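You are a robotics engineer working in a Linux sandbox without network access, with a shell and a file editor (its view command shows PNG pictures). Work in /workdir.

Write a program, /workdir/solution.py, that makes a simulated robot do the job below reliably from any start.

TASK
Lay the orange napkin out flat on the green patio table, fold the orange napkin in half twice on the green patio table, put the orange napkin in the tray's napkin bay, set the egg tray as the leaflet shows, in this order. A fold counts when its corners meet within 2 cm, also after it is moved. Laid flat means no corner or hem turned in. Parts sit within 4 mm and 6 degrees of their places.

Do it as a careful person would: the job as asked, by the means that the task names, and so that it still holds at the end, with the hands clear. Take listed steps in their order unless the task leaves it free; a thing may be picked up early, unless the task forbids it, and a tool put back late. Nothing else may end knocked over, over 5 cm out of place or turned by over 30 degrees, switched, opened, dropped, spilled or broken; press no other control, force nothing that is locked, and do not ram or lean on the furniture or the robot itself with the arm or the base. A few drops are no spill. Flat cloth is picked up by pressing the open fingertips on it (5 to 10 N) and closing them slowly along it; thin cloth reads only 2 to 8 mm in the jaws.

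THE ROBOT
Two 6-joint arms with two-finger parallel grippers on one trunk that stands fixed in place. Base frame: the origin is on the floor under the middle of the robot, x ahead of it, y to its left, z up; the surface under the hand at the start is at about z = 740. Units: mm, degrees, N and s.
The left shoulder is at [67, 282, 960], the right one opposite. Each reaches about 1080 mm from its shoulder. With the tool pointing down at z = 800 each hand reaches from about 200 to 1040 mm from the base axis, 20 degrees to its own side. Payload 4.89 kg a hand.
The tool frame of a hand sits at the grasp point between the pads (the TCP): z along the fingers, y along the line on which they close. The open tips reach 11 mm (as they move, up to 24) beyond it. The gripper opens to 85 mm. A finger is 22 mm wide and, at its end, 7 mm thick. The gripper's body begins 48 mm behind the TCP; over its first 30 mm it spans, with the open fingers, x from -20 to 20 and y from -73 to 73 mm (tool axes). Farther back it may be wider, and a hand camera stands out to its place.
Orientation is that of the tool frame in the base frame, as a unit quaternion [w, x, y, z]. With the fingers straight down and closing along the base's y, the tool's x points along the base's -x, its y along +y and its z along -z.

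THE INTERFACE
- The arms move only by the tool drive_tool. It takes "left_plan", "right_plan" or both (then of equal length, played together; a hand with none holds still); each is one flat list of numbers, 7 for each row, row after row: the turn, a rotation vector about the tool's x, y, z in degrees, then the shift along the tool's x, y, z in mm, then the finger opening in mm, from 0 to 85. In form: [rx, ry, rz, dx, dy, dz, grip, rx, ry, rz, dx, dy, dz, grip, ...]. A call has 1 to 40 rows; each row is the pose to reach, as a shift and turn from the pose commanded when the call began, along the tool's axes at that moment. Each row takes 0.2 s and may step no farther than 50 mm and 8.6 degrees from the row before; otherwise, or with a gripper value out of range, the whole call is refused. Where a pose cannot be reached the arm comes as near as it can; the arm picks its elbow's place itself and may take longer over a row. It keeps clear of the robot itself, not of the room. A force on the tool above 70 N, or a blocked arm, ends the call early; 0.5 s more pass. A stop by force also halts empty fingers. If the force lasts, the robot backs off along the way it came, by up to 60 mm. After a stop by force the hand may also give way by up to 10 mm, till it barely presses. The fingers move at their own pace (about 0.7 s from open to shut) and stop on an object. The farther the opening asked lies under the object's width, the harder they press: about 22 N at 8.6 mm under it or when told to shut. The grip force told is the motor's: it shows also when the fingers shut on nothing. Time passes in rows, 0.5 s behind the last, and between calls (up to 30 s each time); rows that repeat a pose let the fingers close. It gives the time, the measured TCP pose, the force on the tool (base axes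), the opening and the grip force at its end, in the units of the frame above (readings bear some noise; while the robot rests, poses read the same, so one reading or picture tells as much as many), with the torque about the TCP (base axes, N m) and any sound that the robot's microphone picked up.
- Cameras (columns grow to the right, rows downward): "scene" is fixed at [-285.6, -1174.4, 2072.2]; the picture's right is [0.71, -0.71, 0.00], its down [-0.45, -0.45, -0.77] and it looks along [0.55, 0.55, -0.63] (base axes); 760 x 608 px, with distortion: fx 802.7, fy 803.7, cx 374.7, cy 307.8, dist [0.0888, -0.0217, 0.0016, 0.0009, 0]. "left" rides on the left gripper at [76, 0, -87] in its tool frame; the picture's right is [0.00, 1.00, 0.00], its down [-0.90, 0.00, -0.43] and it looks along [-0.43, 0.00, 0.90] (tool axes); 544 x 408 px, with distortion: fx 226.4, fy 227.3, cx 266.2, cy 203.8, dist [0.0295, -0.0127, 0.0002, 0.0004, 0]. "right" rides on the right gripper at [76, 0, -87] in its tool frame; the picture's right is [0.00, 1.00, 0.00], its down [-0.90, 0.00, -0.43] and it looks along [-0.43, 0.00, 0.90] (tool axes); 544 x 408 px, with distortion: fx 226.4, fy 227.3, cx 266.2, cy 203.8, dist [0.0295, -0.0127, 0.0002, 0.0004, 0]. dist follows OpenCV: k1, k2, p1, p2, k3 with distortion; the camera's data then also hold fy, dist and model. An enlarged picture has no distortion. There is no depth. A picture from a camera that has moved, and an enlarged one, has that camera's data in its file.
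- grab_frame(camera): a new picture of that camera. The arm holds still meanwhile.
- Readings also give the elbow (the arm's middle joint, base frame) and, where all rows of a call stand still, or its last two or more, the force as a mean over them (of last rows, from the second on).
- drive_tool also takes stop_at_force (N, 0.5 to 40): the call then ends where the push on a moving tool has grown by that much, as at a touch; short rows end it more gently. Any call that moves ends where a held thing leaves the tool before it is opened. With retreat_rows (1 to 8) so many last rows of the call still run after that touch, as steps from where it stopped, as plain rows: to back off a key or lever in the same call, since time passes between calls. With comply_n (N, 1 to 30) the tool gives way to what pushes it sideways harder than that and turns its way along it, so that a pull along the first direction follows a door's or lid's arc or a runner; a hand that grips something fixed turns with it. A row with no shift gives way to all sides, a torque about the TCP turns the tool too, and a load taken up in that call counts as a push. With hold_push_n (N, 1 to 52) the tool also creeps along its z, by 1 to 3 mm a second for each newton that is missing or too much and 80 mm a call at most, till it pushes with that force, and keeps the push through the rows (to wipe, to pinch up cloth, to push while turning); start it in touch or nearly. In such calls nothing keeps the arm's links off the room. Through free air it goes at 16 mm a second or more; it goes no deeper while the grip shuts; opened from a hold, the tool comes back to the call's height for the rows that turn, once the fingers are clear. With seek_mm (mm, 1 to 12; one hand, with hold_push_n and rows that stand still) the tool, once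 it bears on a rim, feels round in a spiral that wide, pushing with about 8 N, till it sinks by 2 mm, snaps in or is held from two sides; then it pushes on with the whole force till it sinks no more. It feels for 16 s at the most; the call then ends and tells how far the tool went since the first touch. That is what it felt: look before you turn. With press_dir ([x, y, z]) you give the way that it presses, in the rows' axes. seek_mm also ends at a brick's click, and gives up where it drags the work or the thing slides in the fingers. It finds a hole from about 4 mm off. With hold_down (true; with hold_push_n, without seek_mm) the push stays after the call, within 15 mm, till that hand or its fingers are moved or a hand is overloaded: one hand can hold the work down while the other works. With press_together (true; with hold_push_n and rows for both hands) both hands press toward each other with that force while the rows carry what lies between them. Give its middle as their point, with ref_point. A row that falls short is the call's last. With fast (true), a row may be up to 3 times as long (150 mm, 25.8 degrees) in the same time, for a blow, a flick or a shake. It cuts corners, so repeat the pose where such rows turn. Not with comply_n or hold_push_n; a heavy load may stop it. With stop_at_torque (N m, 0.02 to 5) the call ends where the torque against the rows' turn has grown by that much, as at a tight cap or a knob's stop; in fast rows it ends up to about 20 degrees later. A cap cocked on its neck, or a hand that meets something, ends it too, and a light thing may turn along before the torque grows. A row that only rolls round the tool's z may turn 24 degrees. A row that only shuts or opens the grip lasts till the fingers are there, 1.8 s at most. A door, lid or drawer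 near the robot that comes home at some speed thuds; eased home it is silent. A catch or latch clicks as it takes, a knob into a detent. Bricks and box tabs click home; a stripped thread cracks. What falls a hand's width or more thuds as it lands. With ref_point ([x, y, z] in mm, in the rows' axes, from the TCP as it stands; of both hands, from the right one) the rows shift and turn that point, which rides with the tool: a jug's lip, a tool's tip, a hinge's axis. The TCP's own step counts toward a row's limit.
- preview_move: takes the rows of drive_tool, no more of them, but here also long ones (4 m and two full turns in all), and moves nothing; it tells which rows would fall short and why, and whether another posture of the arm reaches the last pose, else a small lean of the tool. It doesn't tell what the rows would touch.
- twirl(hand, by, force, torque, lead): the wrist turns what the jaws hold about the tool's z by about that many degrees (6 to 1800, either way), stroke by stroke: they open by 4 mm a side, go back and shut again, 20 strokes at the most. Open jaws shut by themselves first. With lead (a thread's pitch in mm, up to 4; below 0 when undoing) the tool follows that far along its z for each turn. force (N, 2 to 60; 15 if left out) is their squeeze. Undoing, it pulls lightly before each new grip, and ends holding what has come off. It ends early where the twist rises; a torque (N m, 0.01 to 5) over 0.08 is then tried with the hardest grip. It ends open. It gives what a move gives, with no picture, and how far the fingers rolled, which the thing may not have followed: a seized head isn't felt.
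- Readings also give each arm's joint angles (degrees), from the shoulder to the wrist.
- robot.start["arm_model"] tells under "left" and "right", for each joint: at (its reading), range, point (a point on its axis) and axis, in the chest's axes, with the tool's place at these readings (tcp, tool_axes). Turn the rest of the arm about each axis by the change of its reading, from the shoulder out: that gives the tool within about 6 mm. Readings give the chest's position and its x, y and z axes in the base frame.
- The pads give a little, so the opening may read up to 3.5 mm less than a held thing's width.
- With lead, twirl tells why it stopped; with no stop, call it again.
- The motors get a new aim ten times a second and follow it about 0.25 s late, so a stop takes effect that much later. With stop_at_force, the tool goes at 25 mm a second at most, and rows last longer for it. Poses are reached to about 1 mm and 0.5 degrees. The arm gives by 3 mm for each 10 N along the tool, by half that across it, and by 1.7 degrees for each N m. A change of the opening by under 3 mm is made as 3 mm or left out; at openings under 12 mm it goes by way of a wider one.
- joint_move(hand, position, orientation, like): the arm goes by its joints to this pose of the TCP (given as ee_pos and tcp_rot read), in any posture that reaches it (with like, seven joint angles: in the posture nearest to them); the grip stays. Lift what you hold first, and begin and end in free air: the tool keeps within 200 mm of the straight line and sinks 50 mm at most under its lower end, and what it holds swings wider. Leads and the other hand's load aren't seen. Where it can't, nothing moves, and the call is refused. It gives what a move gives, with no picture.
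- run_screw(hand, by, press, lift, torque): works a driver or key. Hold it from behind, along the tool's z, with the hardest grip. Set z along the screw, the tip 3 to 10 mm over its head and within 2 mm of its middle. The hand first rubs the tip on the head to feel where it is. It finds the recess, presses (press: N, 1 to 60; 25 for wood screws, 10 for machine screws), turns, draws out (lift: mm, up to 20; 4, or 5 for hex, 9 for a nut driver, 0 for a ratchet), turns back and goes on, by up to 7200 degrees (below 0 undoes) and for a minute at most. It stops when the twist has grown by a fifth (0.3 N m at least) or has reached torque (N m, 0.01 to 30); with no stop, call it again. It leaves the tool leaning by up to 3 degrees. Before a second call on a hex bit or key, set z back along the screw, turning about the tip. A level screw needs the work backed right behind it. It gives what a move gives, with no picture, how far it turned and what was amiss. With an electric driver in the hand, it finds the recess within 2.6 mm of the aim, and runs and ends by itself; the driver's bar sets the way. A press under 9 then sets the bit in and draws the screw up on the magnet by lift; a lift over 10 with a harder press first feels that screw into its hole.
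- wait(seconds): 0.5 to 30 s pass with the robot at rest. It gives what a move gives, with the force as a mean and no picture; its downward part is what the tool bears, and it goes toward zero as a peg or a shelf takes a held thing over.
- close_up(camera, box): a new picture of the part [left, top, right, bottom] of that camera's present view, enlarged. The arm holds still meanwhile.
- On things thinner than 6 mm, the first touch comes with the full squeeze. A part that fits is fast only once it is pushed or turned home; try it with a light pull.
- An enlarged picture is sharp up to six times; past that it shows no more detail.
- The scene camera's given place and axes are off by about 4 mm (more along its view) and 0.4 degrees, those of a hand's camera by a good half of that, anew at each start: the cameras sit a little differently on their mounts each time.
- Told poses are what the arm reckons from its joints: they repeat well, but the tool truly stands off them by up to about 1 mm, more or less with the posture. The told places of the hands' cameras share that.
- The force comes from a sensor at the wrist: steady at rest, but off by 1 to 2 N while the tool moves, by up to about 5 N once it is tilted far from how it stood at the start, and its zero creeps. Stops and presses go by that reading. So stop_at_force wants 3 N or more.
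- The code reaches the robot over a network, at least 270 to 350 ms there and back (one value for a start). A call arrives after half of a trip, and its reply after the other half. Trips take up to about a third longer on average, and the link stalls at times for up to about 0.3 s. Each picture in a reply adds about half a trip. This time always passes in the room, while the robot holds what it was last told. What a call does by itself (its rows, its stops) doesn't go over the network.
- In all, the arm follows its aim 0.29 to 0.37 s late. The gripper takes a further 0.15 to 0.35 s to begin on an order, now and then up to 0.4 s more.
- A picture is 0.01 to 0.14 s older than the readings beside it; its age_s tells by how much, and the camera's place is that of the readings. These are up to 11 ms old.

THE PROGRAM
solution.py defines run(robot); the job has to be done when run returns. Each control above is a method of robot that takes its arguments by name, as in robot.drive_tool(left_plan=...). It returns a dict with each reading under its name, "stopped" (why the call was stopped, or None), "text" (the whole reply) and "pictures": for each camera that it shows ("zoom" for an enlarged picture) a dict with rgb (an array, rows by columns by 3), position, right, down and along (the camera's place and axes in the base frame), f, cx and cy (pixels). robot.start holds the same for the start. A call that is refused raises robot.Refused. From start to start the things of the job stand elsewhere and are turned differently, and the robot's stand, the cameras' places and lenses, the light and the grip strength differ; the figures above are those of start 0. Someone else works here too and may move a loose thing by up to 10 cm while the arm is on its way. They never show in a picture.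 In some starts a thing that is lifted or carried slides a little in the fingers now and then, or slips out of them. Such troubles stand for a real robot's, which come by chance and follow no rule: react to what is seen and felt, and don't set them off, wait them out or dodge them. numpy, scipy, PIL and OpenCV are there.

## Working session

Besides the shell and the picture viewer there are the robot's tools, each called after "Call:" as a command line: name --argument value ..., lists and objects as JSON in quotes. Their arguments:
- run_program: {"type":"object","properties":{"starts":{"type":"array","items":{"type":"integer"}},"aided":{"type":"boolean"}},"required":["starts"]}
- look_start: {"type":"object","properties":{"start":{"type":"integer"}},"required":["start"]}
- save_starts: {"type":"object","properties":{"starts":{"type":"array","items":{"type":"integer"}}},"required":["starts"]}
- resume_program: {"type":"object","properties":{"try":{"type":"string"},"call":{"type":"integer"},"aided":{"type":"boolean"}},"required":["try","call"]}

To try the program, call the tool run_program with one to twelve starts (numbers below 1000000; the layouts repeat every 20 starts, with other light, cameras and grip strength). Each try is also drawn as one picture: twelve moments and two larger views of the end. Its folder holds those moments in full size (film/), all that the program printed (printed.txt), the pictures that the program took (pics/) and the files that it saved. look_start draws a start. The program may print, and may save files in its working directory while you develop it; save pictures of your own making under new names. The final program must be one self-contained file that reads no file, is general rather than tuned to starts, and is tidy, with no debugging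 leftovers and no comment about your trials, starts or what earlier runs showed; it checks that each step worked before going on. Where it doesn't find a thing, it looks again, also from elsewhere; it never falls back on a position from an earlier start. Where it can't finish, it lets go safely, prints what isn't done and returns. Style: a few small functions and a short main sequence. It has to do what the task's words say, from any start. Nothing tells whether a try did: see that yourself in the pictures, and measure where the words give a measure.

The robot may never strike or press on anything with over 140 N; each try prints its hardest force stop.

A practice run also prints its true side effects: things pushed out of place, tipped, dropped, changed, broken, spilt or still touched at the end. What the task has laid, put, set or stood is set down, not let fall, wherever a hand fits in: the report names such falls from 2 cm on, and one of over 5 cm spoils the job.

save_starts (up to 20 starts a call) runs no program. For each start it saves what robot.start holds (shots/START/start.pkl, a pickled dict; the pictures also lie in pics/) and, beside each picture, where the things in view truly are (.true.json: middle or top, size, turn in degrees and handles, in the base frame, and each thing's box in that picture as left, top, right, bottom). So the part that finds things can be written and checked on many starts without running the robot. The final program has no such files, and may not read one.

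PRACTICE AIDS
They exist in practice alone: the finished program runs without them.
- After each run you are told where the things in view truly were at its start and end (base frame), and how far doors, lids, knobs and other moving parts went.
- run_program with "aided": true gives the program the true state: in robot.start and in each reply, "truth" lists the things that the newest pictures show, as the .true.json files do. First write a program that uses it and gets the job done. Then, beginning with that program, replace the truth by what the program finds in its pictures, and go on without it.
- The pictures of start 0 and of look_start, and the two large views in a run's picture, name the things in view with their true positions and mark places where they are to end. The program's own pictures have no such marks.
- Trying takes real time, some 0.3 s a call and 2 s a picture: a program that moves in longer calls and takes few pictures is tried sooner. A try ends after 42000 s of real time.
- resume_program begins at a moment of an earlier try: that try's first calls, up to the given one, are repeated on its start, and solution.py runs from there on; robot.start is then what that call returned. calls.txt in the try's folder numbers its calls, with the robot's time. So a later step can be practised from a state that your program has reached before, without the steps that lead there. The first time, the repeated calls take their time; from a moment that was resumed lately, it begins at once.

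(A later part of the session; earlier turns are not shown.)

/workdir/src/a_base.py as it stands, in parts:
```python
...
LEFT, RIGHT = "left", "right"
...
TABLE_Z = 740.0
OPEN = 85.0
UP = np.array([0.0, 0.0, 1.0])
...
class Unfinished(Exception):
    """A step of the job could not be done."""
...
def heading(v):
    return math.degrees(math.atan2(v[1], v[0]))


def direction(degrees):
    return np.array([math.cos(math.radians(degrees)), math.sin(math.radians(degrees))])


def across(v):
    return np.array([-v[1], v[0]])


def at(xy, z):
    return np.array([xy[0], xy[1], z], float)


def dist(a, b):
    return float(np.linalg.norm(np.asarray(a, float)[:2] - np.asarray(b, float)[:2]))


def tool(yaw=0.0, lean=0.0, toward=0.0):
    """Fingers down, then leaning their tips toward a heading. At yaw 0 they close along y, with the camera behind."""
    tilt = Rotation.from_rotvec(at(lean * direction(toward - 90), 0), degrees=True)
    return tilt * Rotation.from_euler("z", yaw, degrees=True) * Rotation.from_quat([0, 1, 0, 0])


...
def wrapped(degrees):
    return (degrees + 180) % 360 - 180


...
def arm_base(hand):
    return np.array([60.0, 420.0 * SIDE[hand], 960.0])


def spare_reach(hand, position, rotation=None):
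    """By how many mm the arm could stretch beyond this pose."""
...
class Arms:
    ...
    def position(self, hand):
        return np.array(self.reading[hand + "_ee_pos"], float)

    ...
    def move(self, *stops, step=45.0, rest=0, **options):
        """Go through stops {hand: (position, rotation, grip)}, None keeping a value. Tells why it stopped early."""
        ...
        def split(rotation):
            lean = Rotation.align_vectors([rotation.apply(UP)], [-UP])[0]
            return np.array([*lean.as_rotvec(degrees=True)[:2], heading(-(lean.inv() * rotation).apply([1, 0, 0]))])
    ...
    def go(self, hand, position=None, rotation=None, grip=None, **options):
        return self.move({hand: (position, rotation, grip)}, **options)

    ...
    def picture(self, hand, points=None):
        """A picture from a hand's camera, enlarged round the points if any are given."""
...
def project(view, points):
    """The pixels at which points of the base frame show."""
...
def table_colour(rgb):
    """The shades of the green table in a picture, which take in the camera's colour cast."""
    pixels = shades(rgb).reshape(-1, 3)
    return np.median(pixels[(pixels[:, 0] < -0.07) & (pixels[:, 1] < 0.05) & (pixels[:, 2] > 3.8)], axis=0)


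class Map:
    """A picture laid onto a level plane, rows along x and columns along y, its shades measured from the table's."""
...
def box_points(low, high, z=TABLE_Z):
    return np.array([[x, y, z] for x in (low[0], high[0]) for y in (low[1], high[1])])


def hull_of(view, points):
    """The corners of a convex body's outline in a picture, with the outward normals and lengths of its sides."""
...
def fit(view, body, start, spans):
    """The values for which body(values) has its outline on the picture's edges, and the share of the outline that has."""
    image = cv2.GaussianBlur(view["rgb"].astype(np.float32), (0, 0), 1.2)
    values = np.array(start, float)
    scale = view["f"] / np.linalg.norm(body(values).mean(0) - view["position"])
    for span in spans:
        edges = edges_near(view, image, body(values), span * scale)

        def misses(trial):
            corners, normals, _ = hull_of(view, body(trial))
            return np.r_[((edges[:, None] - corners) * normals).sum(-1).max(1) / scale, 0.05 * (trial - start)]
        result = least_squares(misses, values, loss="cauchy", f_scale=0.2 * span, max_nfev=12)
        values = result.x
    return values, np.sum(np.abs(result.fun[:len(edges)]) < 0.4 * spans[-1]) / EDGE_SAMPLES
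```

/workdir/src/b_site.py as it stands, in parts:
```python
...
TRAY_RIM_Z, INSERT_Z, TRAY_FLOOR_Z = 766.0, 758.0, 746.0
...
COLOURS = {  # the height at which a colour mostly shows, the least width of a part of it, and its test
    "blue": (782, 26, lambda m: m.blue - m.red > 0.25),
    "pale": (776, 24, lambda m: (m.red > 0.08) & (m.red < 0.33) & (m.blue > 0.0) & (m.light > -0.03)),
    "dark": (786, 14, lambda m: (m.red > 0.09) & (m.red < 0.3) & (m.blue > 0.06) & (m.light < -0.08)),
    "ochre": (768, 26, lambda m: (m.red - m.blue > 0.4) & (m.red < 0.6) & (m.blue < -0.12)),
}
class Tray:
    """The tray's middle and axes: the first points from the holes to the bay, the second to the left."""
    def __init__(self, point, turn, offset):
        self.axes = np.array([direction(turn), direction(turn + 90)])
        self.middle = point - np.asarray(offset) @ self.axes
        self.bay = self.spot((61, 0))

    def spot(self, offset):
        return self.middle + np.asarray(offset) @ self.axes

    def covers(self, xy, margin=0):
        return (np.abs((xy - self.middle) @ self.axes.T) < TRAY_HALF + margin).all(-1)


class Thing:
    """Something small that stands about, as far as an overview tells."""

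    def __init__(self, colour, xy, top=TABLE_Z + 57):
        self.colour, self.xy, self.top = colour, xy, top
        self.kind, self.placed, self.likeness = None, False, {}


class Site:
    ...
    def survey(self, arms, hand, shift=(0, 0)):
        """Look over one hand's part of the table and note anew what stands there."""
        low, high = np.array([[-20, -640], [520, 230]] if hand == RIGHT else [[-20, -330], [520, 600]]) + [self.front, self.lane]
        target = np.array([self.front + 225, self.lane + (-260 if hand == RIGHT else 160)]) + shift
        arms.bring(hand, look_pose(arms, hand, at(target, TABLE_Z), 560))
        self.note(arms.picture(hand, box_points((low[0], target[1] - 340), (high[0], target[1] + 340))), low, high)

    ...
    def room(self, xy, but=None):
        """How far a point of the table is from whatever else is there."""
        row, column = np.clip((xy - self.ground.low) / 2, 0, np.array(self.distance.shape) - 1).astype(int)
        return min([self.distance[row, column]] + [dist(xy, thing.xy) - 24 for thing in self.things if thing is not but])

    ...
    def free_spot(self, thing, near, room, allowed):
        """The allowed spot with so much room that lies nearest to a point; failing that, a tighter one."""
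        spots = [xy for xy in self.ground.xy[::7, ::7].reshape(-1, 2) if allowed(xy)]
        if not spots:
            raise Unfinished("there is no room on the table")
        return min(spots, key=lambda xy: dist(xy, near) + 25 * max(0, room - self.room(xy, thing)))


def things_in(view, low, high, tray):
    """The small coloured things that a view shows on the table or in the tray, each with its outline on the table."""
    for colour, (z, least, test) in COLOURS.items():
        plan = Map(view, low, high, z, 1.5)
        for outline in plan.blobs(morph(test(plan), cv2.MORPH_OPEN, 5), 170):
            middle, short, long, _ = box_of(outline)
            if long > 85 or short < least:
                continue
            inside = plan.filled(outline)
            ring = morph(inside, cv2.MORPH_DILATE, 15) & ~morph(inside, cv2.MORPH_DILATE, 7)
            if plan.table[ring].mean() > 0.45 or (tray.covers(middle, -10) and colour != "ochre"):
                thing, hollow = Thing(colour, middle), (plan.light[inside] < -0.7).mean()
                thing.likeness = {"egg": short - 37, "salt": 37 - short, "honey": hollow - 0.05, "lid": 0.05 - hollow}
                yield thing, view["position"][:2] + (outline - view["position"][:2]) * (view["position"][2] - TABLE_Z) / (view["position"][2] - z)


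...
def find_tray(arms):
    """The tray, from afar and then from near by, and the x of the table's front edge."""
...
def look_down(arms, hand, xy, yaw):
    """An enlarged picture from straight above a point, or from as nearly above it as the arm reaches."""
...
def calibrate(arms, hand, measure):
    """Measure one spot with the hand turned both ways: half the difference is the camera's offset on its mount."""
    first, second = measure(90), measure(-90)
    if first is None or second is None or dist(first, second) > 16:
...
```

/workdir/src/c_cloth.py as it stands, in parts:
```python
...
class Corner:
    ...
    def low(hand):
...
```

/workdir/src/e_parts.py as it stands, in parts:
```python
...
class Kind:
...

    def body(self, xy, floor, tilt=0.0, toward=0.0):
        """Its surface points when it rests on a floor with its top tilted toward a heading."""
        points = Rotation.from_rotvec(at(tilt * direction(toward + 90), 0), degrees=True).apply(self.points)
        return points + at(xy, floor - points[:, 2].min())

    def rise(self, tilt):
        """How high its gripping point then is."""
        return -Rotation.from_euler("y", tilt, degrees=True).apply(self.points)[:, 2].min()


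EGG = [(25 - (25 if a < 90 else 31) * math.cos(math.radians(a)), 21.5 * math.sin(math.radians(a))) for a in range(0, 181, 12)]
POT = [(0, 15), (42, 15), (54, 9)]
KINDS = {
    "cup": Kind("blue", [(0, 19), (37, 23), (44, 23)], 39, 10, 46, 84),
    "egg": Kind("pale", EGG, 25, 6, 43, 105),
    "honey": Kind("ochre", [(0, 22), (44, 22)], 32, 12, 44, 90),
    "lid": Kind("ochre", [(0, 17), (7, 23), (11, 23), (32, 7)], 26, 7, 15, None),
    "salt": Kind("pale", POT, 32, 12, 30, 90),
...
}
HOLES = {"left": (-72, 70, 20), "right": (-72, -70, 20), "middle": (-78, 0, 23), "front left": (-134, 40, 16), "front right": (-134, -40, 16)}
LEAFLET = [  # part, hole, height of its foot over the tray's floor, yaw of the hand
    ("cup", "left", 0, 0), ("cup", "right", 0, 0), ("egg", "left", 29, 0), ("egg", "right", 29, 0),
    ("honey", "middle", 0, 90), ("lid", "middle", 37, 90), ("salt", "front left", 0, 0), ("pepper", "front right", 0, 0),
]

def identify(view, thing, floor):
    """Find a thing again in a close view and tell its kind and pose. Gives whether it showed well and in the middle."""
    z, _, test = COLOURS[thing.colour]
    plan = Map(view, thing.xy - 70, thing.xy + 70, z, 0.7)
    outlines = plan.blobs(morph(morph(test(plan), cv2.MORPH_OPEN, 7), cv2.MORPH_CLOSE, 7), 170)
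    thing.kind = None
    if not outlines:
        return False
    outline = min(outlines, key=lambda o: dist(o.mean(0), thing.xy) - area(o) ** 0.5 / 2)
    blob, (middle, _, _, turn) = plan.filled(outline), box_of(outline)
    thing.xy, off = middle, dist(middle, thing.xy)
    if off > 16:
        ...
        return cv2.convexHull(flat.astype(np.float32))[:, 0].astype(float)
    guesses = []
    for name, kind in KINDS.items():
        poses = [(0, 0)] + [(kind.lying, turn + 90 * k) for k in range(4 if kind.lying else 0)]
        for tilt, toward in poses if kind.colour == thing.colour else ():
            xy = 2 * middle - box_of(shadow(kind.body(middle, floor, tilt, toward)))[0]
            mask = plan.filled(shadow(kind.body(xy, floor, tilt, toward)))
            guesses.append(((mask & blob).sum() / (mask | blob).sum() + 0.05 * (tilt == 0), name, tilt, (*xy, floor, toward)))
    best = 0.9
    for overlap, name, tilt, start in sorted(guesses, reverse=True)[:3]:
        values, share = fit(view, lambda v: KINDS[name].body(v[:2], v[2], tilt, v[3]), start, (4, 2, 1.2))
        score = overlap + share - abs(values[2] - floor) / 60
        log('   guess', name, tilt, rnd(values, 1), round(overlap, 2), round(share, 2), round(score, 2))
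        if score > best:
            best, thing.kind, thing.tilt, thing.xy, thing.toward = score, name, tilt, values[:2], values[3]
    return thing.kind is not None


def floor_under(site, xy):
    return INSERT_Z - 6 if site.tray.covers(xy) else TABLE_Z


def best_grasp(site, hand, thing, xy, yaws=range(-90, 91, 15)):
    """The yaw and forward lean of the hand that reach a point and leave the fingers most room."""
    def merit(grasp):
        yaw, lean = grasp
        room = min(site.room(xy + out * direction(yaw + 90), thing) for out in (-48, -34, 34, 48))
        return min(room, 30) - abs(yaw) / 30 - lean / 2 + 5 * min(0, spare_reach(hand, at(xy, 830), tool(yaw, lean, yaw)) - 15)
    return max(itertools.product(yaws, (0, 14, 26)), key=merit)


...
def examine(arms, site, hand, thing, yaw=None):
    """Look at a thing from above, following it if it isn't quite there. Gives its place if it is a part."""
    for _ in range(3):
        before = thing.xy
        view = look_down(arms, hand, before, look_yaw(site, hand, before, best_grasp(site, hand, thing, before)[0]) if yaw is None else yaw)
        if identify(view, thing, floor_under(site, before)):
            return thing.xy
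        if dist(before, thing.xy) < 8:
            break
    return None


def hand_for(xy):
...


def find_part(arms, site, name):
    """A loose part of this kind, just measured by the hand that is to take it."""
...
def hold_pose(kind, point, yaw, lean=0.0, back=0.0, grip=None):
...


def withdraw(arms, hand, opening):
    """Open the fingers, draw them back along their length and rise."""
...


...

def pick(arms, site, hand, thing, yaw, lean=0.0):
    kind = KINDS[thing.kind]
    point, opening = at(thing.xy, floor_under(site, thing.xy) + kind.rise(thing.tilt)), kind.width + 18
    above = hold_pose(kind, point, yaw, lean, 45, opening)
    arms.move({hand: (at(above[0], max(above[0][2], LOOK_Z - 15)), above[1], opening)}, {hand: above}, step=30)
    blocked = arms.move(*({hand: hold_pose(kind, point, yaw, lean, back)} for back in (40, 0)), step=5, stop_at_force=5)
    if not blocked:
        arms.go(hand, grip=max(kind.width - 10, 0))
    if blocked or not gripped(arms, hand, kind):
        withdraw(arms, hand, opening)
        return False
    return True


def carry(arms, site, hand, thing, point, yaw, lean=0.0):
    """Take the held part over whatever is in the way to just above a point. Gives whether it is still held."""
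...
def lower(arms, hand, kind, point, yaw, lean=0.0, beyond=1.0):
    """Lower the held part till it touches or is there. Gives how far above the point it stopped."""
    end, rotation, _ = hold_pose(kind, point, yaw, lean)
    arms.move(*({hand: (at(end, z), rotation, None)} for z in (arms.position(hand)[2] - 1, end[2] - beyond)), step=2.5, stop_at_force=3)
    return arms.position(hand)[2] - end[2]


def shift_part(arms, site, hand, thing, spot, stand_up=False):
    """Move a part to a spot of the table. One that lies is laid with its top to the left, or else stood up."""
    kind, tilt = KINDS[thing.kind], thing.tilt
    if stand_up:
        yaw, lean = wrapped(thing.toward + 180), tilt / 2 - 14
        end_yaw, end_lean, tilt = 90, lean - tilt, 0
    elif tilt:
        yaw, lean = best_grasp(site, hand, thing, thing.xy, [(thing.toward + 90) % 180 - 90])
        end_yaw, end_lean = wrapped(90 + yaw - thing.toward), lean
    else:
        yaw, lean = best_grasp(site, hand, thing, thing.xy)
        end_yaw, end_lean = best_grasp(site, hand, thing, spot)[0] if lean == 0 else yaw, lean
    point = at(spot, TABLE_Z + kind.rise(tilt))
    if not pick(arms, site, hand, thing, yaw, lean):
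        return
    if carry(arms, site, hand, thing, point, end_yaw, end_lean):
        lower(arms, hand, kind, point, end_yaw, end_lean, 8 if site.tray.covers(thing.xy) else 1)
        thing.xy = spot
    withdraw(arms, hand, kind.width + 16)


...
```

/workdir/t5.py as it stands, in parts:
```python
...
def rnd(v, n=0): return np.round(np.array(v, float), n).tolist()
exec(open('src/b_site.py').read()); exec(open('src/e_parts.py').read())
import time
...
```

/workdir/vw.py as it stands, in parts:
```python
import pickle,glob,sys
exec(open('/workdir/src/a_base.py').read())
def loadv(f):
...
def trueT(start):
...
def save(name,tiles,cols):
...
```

View /workdir/v/a.png

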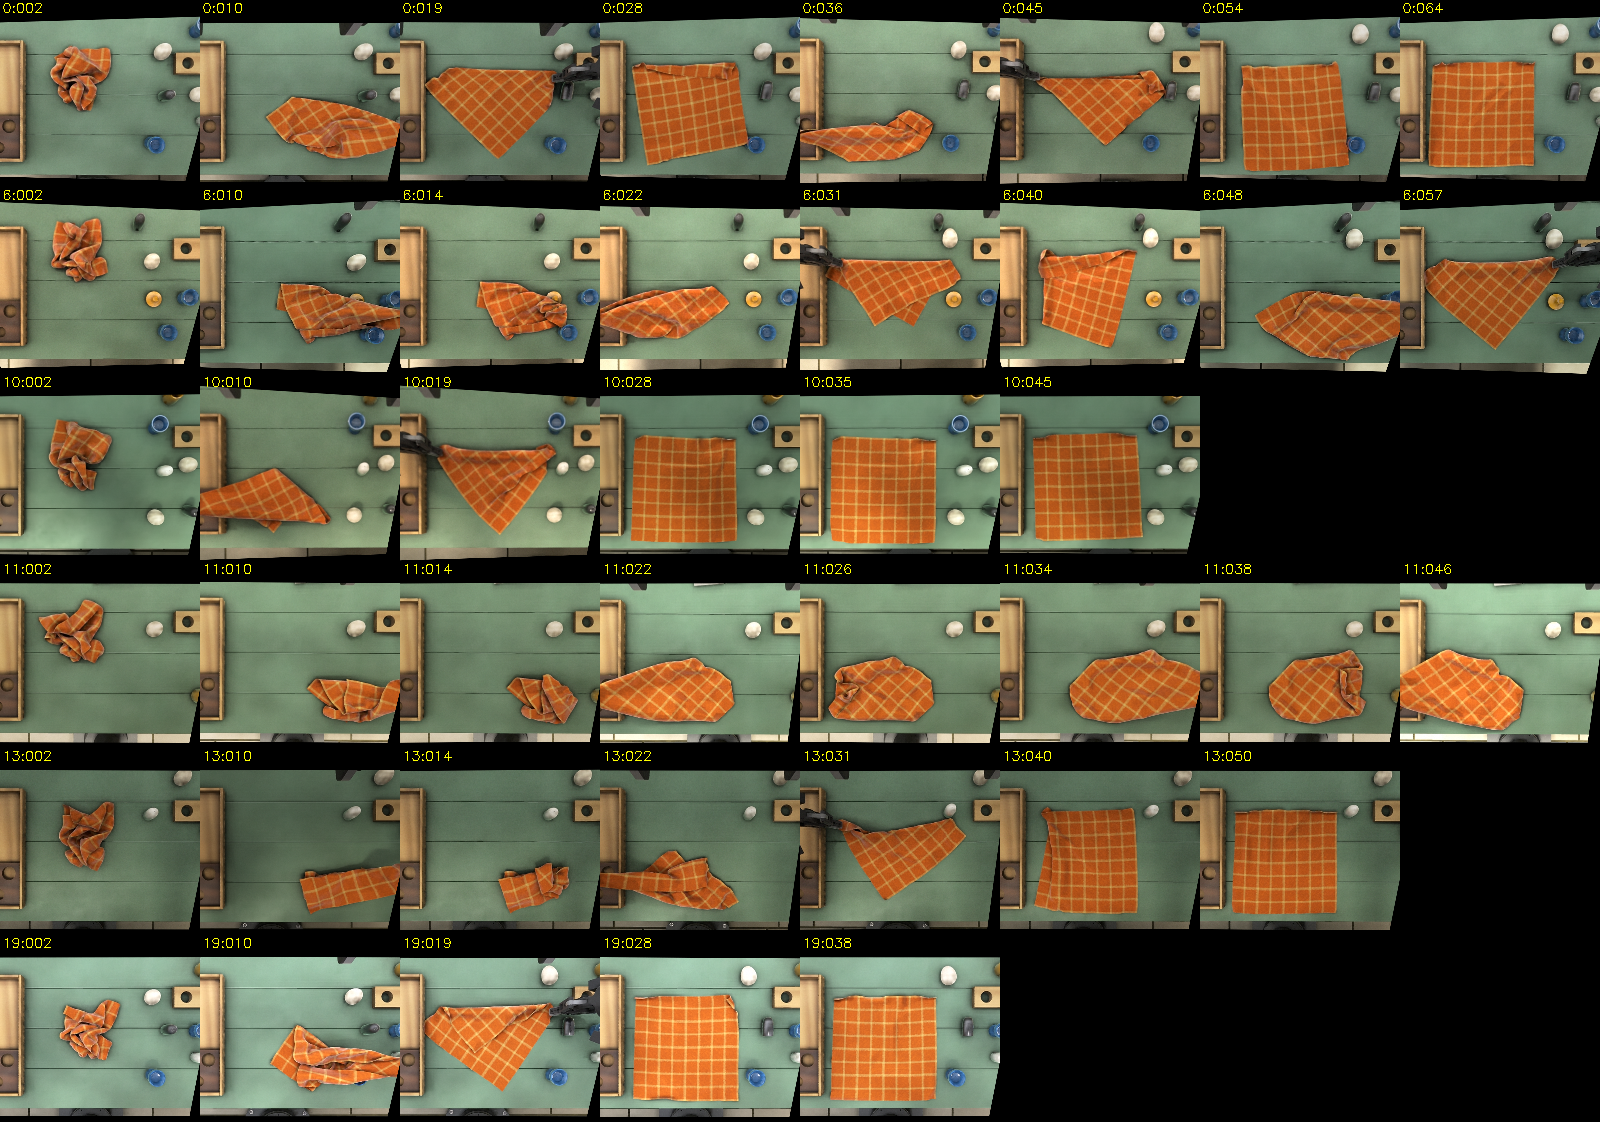

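```bash
cd /workdir; cat >> vw.py <<'E'
def green_of(start,hand):
    return table_colour(cv2.imread(f'/workdir/shots/{start%20}/pics/000_{hand}.png')[...,::-1])
def src(*names):
    for n in names: exec(open(f'/workdir/src/{n}.py').read(),globals())
def log(*a): pass
def rnd(v,n=0): return np.round(np.array(v,float),n).tolist()
E
cat > /tmp/s.py <<'E'
exec(open('vw.py').read()); src('b_site')
tiles=[]
for s in (0,1,2,6,7,10,11,12,13,16,18,19):
    T=trueT(s); tray=Tray(T[:2]+[-142,338],0,(0,0)); front,lane=T[0]-355,T[1]+10
    for f in sorted(glob.glob(f'runs/016_start{s}/v*.pkl')):
        d=loadv(f)
        if d['who'][0]!='survey' or d['cam']!='right': continue
        d['green']=green_of(s,'right'); low,high=np.array([[-20,-640],[520,230]])+[front,lane]
        th=[t for t,o in things_in(d,low,high,tray)]; tr=[x for x in d['truth'] if 'tilt' in x and x['centre'][1]<lane+200]
        miss=[(x['name'],rnd(np.array(x['centre'][:2])-[front,lane])) for x in tr if min([dist(t.xy,x['centre']) for t in th]+[99])>15]
        extra=[(t.colour,rnd(t.xy-[front,lane])) for t in th if min(dist(t.xy,x['centre']) for x in tr)>15]
        if miss or extra:
            print(s,f[-7:-4],'miss',miss,'extra',extra)
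            if miss and len(tiles)<4 and (not tiles or s!=last): tiles.append(d['rgb']); last=s
save('v/a.png',tiles,2)
E
python /tmp/s.py | awk '!s[$1]++'
```

```text
0 012 miss [('honey pot', [51.0, -401.0])] extra [('pale', [495.0, -79.0]), ('dark', [504.0, 6.0])]
1 012 miss [('honey pot', [404.0, -92.0])] extra []
2 012 miss [] extra [('dark', [491.0, -12.0])]
6 067 miss [] extra [('dark', [497.0, -27.0]), ('dark', [495.0, -518.0])]
7 012 miss [] extra [('pale', [483.0, -156.0])]
10 012 miss [] extra [('dark', [497.0, -4.0])]
11 012 miss [] extra [('pale', [-0.0, -288.0]), ('dark', [495.0, -508.0])]
12 012 miss [] extra [('pale', [499.0, -429.0]), ('dark', [497.0, -21.0]), ('dark', [492.0, -515.0])]
13 012 miss [] extra [('dark', [488.0, -24.0])]
18 012 miss [] extra [('dark', [492.0, -20.0])]
19 012 miss [] extra [('dark', [488.0, -508.0])]
```

View /workdir/v/a.png

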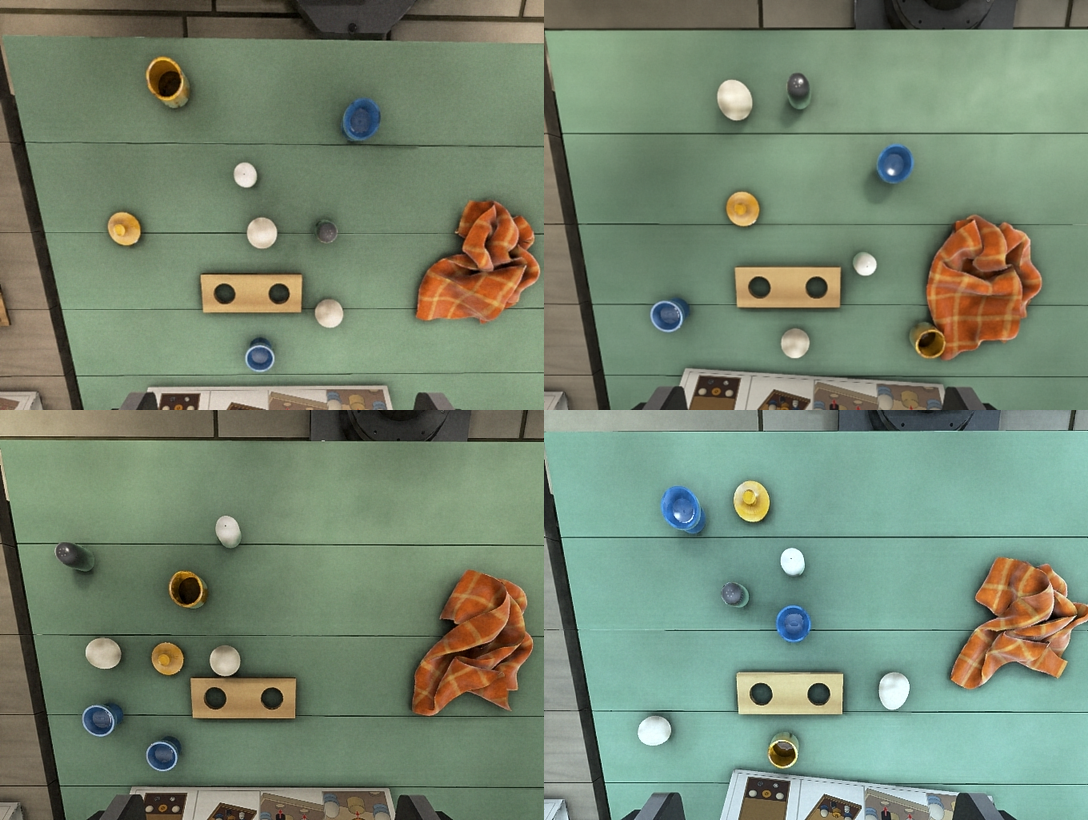

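```bash
cd /workdir; python /tmp/s.py | grep -v "miss \[\]" | cut -c1-120; cat > /tmp/a.py <<'E'
exec(open('vw.py').read()); src('b_site')
tiles=[]
for s in (0,1,13,19,6,11):
    d=loadv(sorted(f for f in glob.glob(f'runs/016_start{s}/v*.pkl') if loadv(f)['who'][0]=='survey')[0]); d['green']=green_of(s,'right')
    c=np.array([x for x in d['truth'] if x['name']=='honey pot'][0]['centre'][:2]); m=Map(d,c-60,c+60,768,1.5)
    px=project(d,np.dstack([m.xy,np.full(m.xy.shape[:2],768.)])).astype(np.float32)
    for im in (cv2.remap(d['rgb'],px,None,1),m.red*255,-m.blue*400+100,m.light*100+150,COLOURS['ochre'][2](m)*255.): tiles.append(cv2.resize(np.array(im,np.float32),None,fx=2,fy=2,interpolation=0))
save('v/a.png',tiles,10)
E
python /tmp/a.py
```

```text
0 012 miss [('honey pot', [51.0, -401.0])] extra [('pale', [495.0, -79.0]), ('dark', [504.0, 6.0])]
0 065 miss [('honey pot', [51.0, -401.0])] extra [('dark', [500.0, -2.0]), ('dark', [493.0, -492.0])]
0 073 miss [('honey pot', [51.0, -401.0])] extra [('dark', [498.0, -0.0]), ('dark', [494.0, -498.0])]
0 075 miss [('honey pot', [51.0, -401.0])] extra [('pale', [495.0, -79.0]), ('dark', [502.0, -2.0])]
0 209 miss [('honey pot', [51.0, -401.0])] extra [('dark', [504.0, 4.0]), ('dark', [497.0, -496.0])]
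1 012 miss [('honey pot', [404.0, -92.0])] extra []
1 045 miss [('honey pot', [404.0, -92.0])] extra []
1 047 miss [('honey pot', [404.0, -92.0])] extra [('dark', [492.0, -22.0])]
13 040 miss [('honey pot', [176.0, -373.0])] extra [('dark', [488.0, -31.0])]
19 045 miss [('honey pot', [409.0, -313.0])] extra [('dark', [489.0, -510.0]), ('dark', [488.0, -3.0])]
```

View /workdir/v/a.png

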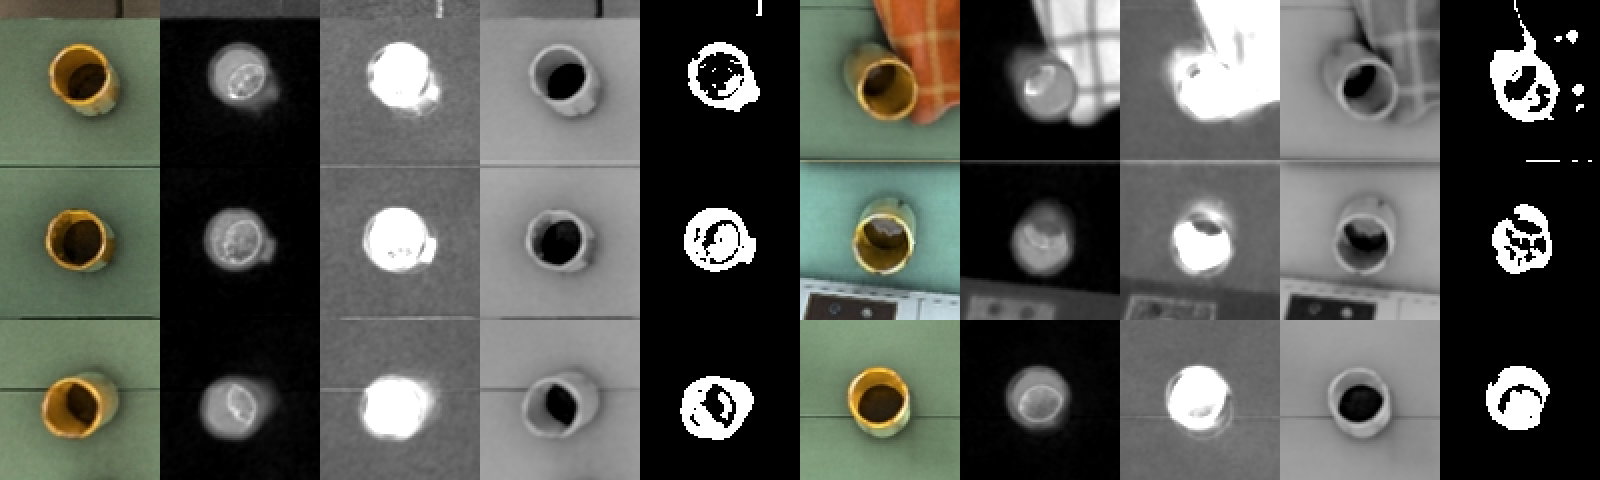

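```bash
cd /workdir; python - <<'E'
import re
def sub(f,a,b):
    s=open(f).read(); assert s.count(a)==1,(f,a,s.count(a)); open(f,'w').write(s.replace(a,b))
A,B,P='src/a_base.py','src/b_site.py','src/e_parts.py'
sub(A,'result = least_squares(misses, values, loss="cauchy", f_scale=0.2 * span, max_nfev=12)','result = least_squares(misses, values, bounds=(start - 28, start + 28), loss="cauchy", f_scale=0.2 * span, max_nfev=12)')
sub(A,'    values = np.array(start, float)\n','    values = start = np.array(start, float)\n')
sub(B,'(m.red - m.blue > 0.4) & (m.red < 0.6) & (m.blue < -0.12))','(m.red - m.blue > 0.4) & (m.red < 0.6) & (m.blue < -0.12) | (m.red > 0.3) & (m.light < -0.9))')
sub(B,'if long > 85 or short < least:','if long > 85 or short < least or not low[0] + 32 < middle[0] < high[0] - 42:')
sub(B,'''        self.colour, self.xy, self.top = colour, xy, top
''','''        self.colour, self.xy, self.floor, self.top = colour, xy, TABLE_Z, TABLE_Z + 57
''')
sub(B,'def __init__(self, colour, xy, top=TABLE_Z + 57):','def __init__(self, colour, xy):')
s=open(P).read()
head=s[:s.index('def shift_part')]
head=head.replace('''    def body(self, xy, floor, tilt=0.0, toward=0.0):
        """Its surface points when it rests on a floor with its top tilted toward a heading."""
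        points = Rotation.from_rotvec(at(tilt * direction(toward + 90), 0), degrees=True).apply(self.points)
        return points + at(xy, floor - points[:, 2].min())

    def rise(self, tilt):
        """How high its gripping point then is."""
        return -Rotation.from_euler("y", tilt, degrees=True).apply(self.points)[:, 2].min()
''','''    def tilted(self, lean):
        """Its surface points, from the gripping point, when its top leans by a level vector in degrees."""
        return Rotation.from_rotvec(at(across(lean), 0), degrees=True).apply(self.points)

    def rise(self, tilt):
        """How high its gripping point is when it rests so tilted."""
        return -self.tilted((tilt, 0))[:, 2].min()

    def body(self, xy, floor, tilt=0.0, toward=0.0):
        return self.tilted(tilt * direction(toward)) + at(xy, floor + self.rise(tilt))
''')
head=head.replace('POT = [(0, 15), (42, 15), (54, 9)]','POT = [(0, 15), (35, 15), (46, 12), (52, 7), (54, 2)]').replace('43, 105),','43, 103),')
head=head.replace('(-72, 70, 20)','(-72, 69, 20)').replace('(-72, -70, 20)','(-72, -69, 20)').replace('"left", 29','"left", 34').replace('"right", 29','"right", 34')
head=head.replace('''def identify(view, thing, floor):''','''def identify(view, thing):''')
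head=head.replace('''    z, _, test = COLOURS[thing.colour]
''','''    (z, _, test), floor = COLOURS[thing.colour], thing.floor
''')
head=head.replace("    best = 0.9\n","    best = 0.9 if floor == TABLE_Z else 0.6\n")
head=head.replace('''def floor_under(site, xy):
    return INSERT_Z - 6 if site.tray.covers(xy) else TABLE_Z


''','')
head=head.replace('''        before = thing.xy
''','''        before, thing.floor = thing.xy, INSERT_Z - 6 if site.tray.covers(thing.xy) else TABLE_Z
''').replace('identify(view, thing, floor_under(site, before))','identify(view, thing)').replace('floor_under(site, thing.xy) + kind.rise','thing.floor + kind.rise').replace('def pick(arms, site, hand,','def pick(arms, hand,')
head=head.replace("step=2.5, stop_at_force=3)","step=1.7, stop_at_force=3)")
tail='''def put_down(arms, site, hand, thing, spot, tilt, yaw, lean):
    """Set the held part on a spot of the table."""
    kind = KINDS[thing.kind]
    point = at(spot, TABLE_Z + kind.rise(tilt))
    if carry(arms, site, hand, thing, point, yaw, lean):
        lower(arms, hand, kind, point, yaw, lean, 1 if thing.floor == TABLE_Z else 8)
        thing.xy = spot
    withdraw(arms, hand, kind.width + 16)


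def shift_part(arms, site, hand, thing, spot):
    """Move a part to a spot of the table. One that lies is laid with its top to the left."""
    yaw, lean = best_grasp(site, hand, thing, thing.xy, [(thing.toward + 90) % 180 - 90] if thing.tilt else YAWS)
    if thing.tilt:
        end_yaw = wrapped(90 + yaw - thing.toward)
    else:
        end_yaw = yaw if lean else best_grasp(site, hand, thing, spot)[0]
    if pick(arms, hand, thing, yaw, lean):
        put_down(arms, site, hand, thing, spot, thing.tilt, end_yaw, lean)


def stand_up(arms, site, thing):
    """Stand up a part that lies with its top to the left."""
    if pick(arms, LEFT, thing, wrapped(thing.toward + 180), 31):
        put_down(arms, site, LEFT, thing, thing.xy, 0, 90, 31 - thing.tilt)


def clear_lane(arms, site):
    """Move the parts that stand in the napkin's way to the right end of the table."""
    def aside(xy):
        return site.lane - 570 < xy[1] < site.lane - 315 and spare_reach(RIGHT, at(xy, 830)) > 30
    strangers, calibrated = [], False
    for _ in range(14):
        site.survey(arms, RIGHT)
        close = [t for t in site.things if -290 < t.xy[1] - site.lane < 200 and all(dist(t.xy, xy) > 25 for xy in strangers)]
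        if not calibrated and site.things:
            mark = min(site.things, key=lambda t: dist(t.xy, arm_base(RIGHT)) + 500 * (t.colour != "blue"))
            calibrated = calibrate(arms, RIGHT, lambda yaw: examine(arms, site, RIGHT, mark, yaw))
        if not close:
            return
        for thing in sorted(close, key=lambda t: t.xy[1]):
            noted = thing.xy
            if examine(arms, site, RIGHT, thing) is None:
                strangers.append(noted)
                break
            shift_part(arms, site, RIGHT, thing, site.free_spot(thing, thing.xy, 62, aside))
    raise Unfinished("there is no room for the napkin")


def handy_spot(site, thing):
    """A roomy spot in the middle of the table, which both hands reach."""
    def between(xy):
        return hand_for(xy) == LEFT and spare_reach(RIGHT, at(xy, 830)) > 30
    return site.free_spot(thing, np.array([site.front + 130, site.lane - 50]), 110 if thing.tilt else 80, between)


def fetch(arms, site, name):
    """Find a part and make it ready for the left hand: in its reach and, unless it is an egg, upright."""
    for _ in range(8):
        hand, thing = find_part(arms, site, name)
        awkward = thing.tilt and (abs(wrapped(thing.toward - 90)) > 30 or site.room(thing.xy, thing) < 90)
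        if hand == RIGHT or awkward or site.tray.covers(thing.xy):
            shift_part(arms, site, hand, thing, handy_spot(site, thing))
        elif thing.tilt and name != "egg":
            stand_up(arms, site, thing)
        else:
            return thing
    raise Unfinished(f"the {name} could not be picked up")


def see_hole(arms, site, hole, yaw):
    """The exact place of an empty hole, by the edges of its mouth and of its floor, or None."""
    *offset, radius = HOLES[hole]
    xy, score = site.tray.spot(offset), 0
    view = look_down(arms, LEFT, xy, yaw)
    for z in (INSERT_Z, TRAY_FLOOR_Z):
        plan = Map(view, xy - 40, xy + 40, z, 0.2)
        image = np.dstack([plan.red, plan.blue, 0.4 * plan.light])
        for turn in range(0, 360, 5):
            inner, outer = (np.round(140 + r * direction(turn) / 0.2).astype(int) for r in (radius - 0.5, radius + 0.5))
            step = image[inner[0]:, inner[1]:][:121, :121] - image[outer[0]:, outer[1]:][:121, :121]
            score = score + np.minimum(np.linalg.norm(step, axis=2), 0.15)
    found = plan.xy[140:261, 140:261].reshape(-1, 2)[cv2.GaussianBlur(score, (0, 0), 1).argmax()]
    log('   hole', hole, rnd(found, 1), rnd(found - site.tray.middle, 1), round(score.max() / np.median(score), 1))
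    if score.max() < 2.6 * np.median(score):
        return None
    site.tray = Tray(found, heading(site.tray.axes[0]), offset)
    return found


def calibrate_left(arms, site):
    for _ in range(3):
        if calibrate(arms, LEFT, lambda yaw: see_hole(arms, site, "middle", yaw)):
            return
        site.tray = find_tray(arms)[0]
    raise Unfinished("the tray's holes are not to be seen")


def see_placed(arms, name, xy, foot, yaw):
    """The exact place of a part that should stand upright at this place and height, or None."""
    view = look_down(arms, LEFT, xy, yaw)
    values, share = fit(view, lambda v: KINDS[name].body(v[:2], v[2]), (*xy, foot), (4, 2, 1.2))
    log('   placed', name, rnd(values, 1), rnd(values - [*xy, foot], 1), share)
    return values[:2] if share > 0.45 and dist(values, xy) < 3.5 and abs(values[2] - foot) < 9 else None


def see_lean(arms, egg):
    """Measure from two sides how an egg leans in its cup. Gives whether it is there."""
    kind, mount = KINDS["egg"], arms.mount[LEFT]
    point, lean = at(egg.xy, egg.floor + kind.grip), egg.tilt * direction(egg.toward)
    for yaw in (90, 0):
        rotation, side = tool(yaw, 20, yaw), direction(yaw + 90)
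        arms.go(LEFT, point - rotation.apply(mount["position"] + 210 * mount["along"]), rotation, OPEN)
        view = arms.picture(LEFT, box_points(egg.xy - 55, egg.xy + 55, point[2]))
        values, share = fit(view, lambda v: kind.tilted(lean + v[3] * side) + v[:3], (*point, 0), (5, 3, 1.5, 1.2))
        log('   lean', yaw, rnd(values - [*point, 0], 1), share)
        if share < 0.45 or dist(values, point) > 12:
            return False
        lean = lean + values[3] * side
    egg.tilt, egg.toward = np.linalg.norm(lean), heading(lean)
    return True


def straighten(arms, egg):
    """Turn an egg in its cup, grip by grip, till it stands straight. Gives whether it does."""
    kind = KINDS["egg"]
    for _ in range(6):
        if not see_lean(arms, egg):
            return False
        if egg.tilt < 3.5:
            return True
        yaw = (egg.toward + 90) % 180 - 90
        half = min(egg.tilt / 2, 26) * round(direction(yaw) @ direction(egg.toward))
        if pick(arms, LEFT, egg, yaw, -half):
            point = at(egg.xy, egg.floor + kind.grip)
            arms.move(*({LEFT: hold_pose(kind, point + 10 * UP, yaw, lean)} for lean in (-half, half)), step=10)
            lower(arms, LEFT, kind, point, yaw, half, 2)
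            withdraw(arms, LEFT, kind.width + 12)
            egg.tilt -= 2 * abs(half)
    return False


def seat(arms, kind, point, yaw, lean):
    """Lower the held part home; where it meets a rim, lift it and try a little aside. Gives whether it went in."""
    for shift in [(0, 0)] + [1.3 * direction(turn) for turn in (0, 180, 120, 300, 240, 60)]:
        arms.go(LEFT, *hold_pose(kind, point + at(shift, 16), yaw, lean))
        short = lower(arms, LEFT, kind, point + at(shift, 0), yaw, lean)
        log('   lower', round(short, 1), rnd(arms.position(LEFT)[:2] - point[:2], 1))
        if short < 5:
            return True
    return False


def set_part(arms, site, name, hole, rise, yaw, under):
    """Set one part into its hole, or onto the part that is in that hole. Gives the part."""
    kind, foot = KINDS[name], TRAY_FLOOR_Z + rise
    for _ in range(6):
        thing = fetch(arms, site, name)
        xy = see_placed(arms, under.kind, site.tray.spot(HOLES[hole][:2]), TRAY_FLOOR_Z, yaw) if under else see_hole(arms, site, hole, yaw)
        if xy is None:
            site.tray = find_tray(arms)[0]
            continue
        grasp, lean = ((thing.toward, -38), 26) if thing.tilt else (best_grasp(site, LEFT, thing, thing.xy)[:1], 0)
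        point = at(xy, foot + kind.grip)
        if not pick(arms, LEFT, thing, *grasp):
            continue
        if not (carry(arms, site, LEFT, thing, point, yaw, lean) and seat(arms, kind, point, yaw, lean)):
            put_down(arms, site, LEFT, thing, handy_spot(site, thing), thing.tilt, grasp[0], -38 if thing.tilt else 0)
            continue
        withdraw(arms, LEFT, kind.width + 12)
        thing.xy, thing.floor, thing.tilt, thing.toward = xy, foot, max(thing.tilt - 64, 0), yaw
        if straighten(arms, thing) if name == "egg" else see_placed(arms, name, xy, foot, yaw) is not None:
            thing.placed, thing.top = True, foot + kind.height
            return thing
    raise Unfinished(f"the {name} is not in its place")


def set_tray(arms, site):
    site.survey(arms, RIGHT)
    holes = {}
    for name, hole, rise, yaw in LEAFLET:
        holes[hole] = set_part(arms, site, name, hole, rise, yaw, holes.get(hole))
'''
head=head.replace('yaws=range(-90, 91, 15)','yaws=YAWS').replace('HOLES = {','YAWS = range(-90, 91, 15)\nHOLES = {')
open(P,'w').write(head+tail)
E
python /tmp/s.py | cut -c1-120
cat > /tmp/a.py <<'E'
exec(open('vw.py').read()); src('b_site','e_parts')
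import time
for s in (0,12,13,18):
    d=loadv(sorted(glob.glob(f'runs/016_start{s}/v*.pkl'))[-1])
    for x in d['truth']:
        if x['name']=='boiled egg':
            p=np.array(x['centre'])-[0,0,3]
            print(s,x['tilt'],[(rnd(v-[*p,0],1),round(sh,2)) for v,sh in (fit(d,lambda v:KINDS['egg'].tilted((0,l0+v[3]))+v[:3],(*p,0),(5,3,1.5,1.2)) for l0 in (0,20))])
# identify on all saved close-ups
bad=0;n=0;errs={}
names={'egg cup':'cup','boiled egg':'egg','honey pot':'honey','honey pot lid':'lid','salt pot':'salt','pepper pot':'pepper'}
for f in sorted(glob.glob('runs/016_start*/v*.pkl')):
    d=loadv(f)
    if d['who']!=['look_down','examine']: continue
    s=int(f.split('start')[1].split('/')[0]); d['green']=green_of(s,d['cam'])
    tr=[x for x in d['truth'] if 'tilt' in x and dist(x['centre'],d['position'])<25]
    if not tr: continue
    x=tr[0]; k=names[x['name']]; t=Thing(KINDS[k].colour,np.array(x['centre'][:2])+[3,-3]); ok=identify(d,t); n+=1
    if not ok or t.kind!=k or abs(t.tilt-x['tilt'])>15 or dist(t.xy,x['centre'])>7: print('BAD',f,x['name'],x['tilt'],ok,t.kind,t.xy-x['centre'][:2])
print(n)
E
time python /tmp/a.py
```

```text
18 047 miss [] extra [('pale', [459.0, -483.0])]
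18 049 miss [] extra [('pale', [461.0, -484.0])]
18 132 miss [] extra [('pale', [460.0, -484.0])]
0 1 [([1.1, -2.8, -1.6, -3.0], np.float64(0.61)), ([2.1, -2.8, -1.9, -23.7], np.float64(0.61))]
0 2 [([0.7, -1.6, -1.3, 1.3], np.float64(0.64)), ([1.0, -1.5, -1.3, -17.9], np.float64(0.66))]
12 1 [([-0.5, -2.0, -1.7, 0.0], np.float64(0.61)), ([0.3, -2.2, -2.0, -20.0], np.float64(0.61))]
12 2 [([2.0, -1.5, -2.1, 1.1], np.float64(0.67)), ([2.2, -1.4, -2.2, -18.5], np.float64(0.67))]
13 1 [([0.6, 0.5, 0.8, -0.7], np.float64(0.67)), ([0.1, 0.4, 1.1, -20.8], np.float64(0.68))]
13 1 [([0.3, 0.5, 0.8, -0.0], np.float64(0.62)), ([0.5, 0.5, 0.8, -20.0], np.float64(0.62))]
18 2 [([-0.8, -0.2, 2.5, 1.2], np.float64(0.74)), ([-0.9, -0.2, 2.6, -18.8], np.float64(0.78))]
18 2 [([1.5, 0.3, -0.0, -0.4], np.float64(0.84)), ([1.4, 0.3, 0.0, -20.3], np.float64(0.89))]
BAD runs/016_start10/v036.pkl honey pot 0 True lid [0.73919103 2.65835183]
BAD runs/016_start13/v134.pkl honey pot 0 True lid [-0.83208183 -0.78393435]
121Traceback (most recent call last):
  File "/tmp/s.py", line 15, in <module>
    save('v/a.png',tiles,2)
    ~~~~^^^^^^^^^^^^^^^^^^^
  File "<string>", line 11, in save
ValueError: max() iterable argument is empty

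real	0m17.995s
user	0m17.103s
sys	0m1.048s
```

```bash
cd /workdir; cat > /tmp/a.py <<'E'
exec(open('vw.py').read()); src('b_site','e_parts')
log=print
tiles=[]
for f in ('runs/016_start10/v036.pkl','runs/016_start13/v134.pkl'):
    d=loadv(f); s=int(f.split('start')[1].split('/')[0]); d['green']=green_of(s,d['cam'])
    x=[x for x in d['truth'] if 'tilt' in x and dist(x['centre'],d['position'])<25][0]
    t=Thing('ochre',np.array(x['centre'][:2])+[3,-3]); identify(d,t); tiles.append(d['rgb'])
for f in sorted(glob.glob('runs/016_start*/v*.pkl')):
    d=loadv(f)
    if d['who']!=['look_down','examine']: continue
    s=int(f.split('start')[1].split('/')[0]); d['green']=green_of(s,d['cam'])
    for x in d['truth']:
        if 'honey' in x['name'] and dist(x['centre'],d['position'])<25:
            c=np.array(x['centre'][:2]); m=Map(d,c-70,c+70,768,.7); b=np.linalg.norm(m.xy-c,axis=2)<22
            print(x['name'][-3:],rnd(np.percentile(m.light[b],[5,30,70]),2),end='; ')
ds=[]
for s in (0,12,13,18):
    d=loadv(sorted(glob.glob(f'runs/016_start{s}/v*.pkl'))[-1])
    for x in d['truth']:
        if x['name']=='boiled egg': ds.append((d,np.array(x['centre'])))
print()
for d,c in ds[::2]:
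    def body(v):
        t=-np.cos(np.radians(np.arange(0,181,10.))); r=np.sqrt(1-t*t)*(1-v[4]/100*t)*(1+v[5]/100*t*t); r=21.5*r/r.max()
        p=np.array([at(rr*direction(a),28*tt) for tt,rr in zip(t,r) for a in range(0,360,12)])
        return Rotation.from_euler('x',-v[3],degrees=True).apply(p)+v[:3]
    v,sh=fit(d,body,(*c,0,10,0),(5,3,1.5,1.2,1.2)); print(rnd(v-[*c,0,0,0],1),sh)
    im=d['rgb'].copy(); cv2.polylines(im,[np.round(hull_of(d,body(v))[0]).astype(np.int32)],True,(255,0,0)); q=project(d,c).astype(int); tiles.append(cv2.resize(im[max(q[1]-90,0):q[1]+90,max(q[0]-90,0):q[0]+90],None,fx=2,fy=2))
save('v/a.png',tiles[:4],4)
E
python /tmp/a.py
```

```text
   guess honey 0 [918.8, -84.4, 723.8, 0.0] 0.89 0.51 1.13
   guess lid 0 [918.7, -84.3, 747.2, 0.0] 0.89 0.5 1.27
   guess honey 90 [931.5, -85.0, 741.8, 356.0] 0.77 0.34 1.08
   guess honey 0 [550.1, -443.2, 724.2, 0.0] 0.9 0.57 1.21
   guess lid 0 [550.2, -443.8, 747.4, 0.0] 0.9 0.59 1.36
   guess honey 90 [547.7, -452.9, 722.0, 261.2] 0.79 0.32 0.81
lid [-0.38, -0.05, 0.23]; lid [-0.39, -0.05, 0.23]; pot [-1.45, -1.02, -0.59]; pot [-2.26, -1.46, -0.12]; pot [-2.05, -1.5, -0.37]; pot [-1.84, -1.36, -0.44]; pot [-2.14, -1.33, 0.01]; lid [-0.44, -0.07, 0.15]; lid [-0.37, 0.04, 0.2]; lid [-0.39, -0.06, 0.23]; 
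[-2.6, -2.2, 0.1, -0.4, 15.2, 9.6] 0.7888888888888889
[-1.3, -1.9, -0.7, 1.0, 15.8, 7.3] 0.8111111111111111
[0.3, 0.4, 1.6, -0.4, 14.8, 6.0] 0.8222222222222222
[0.3, 0.1, 2.8, 0.8, 17.2, 5.6] 0.9333333333333333
```

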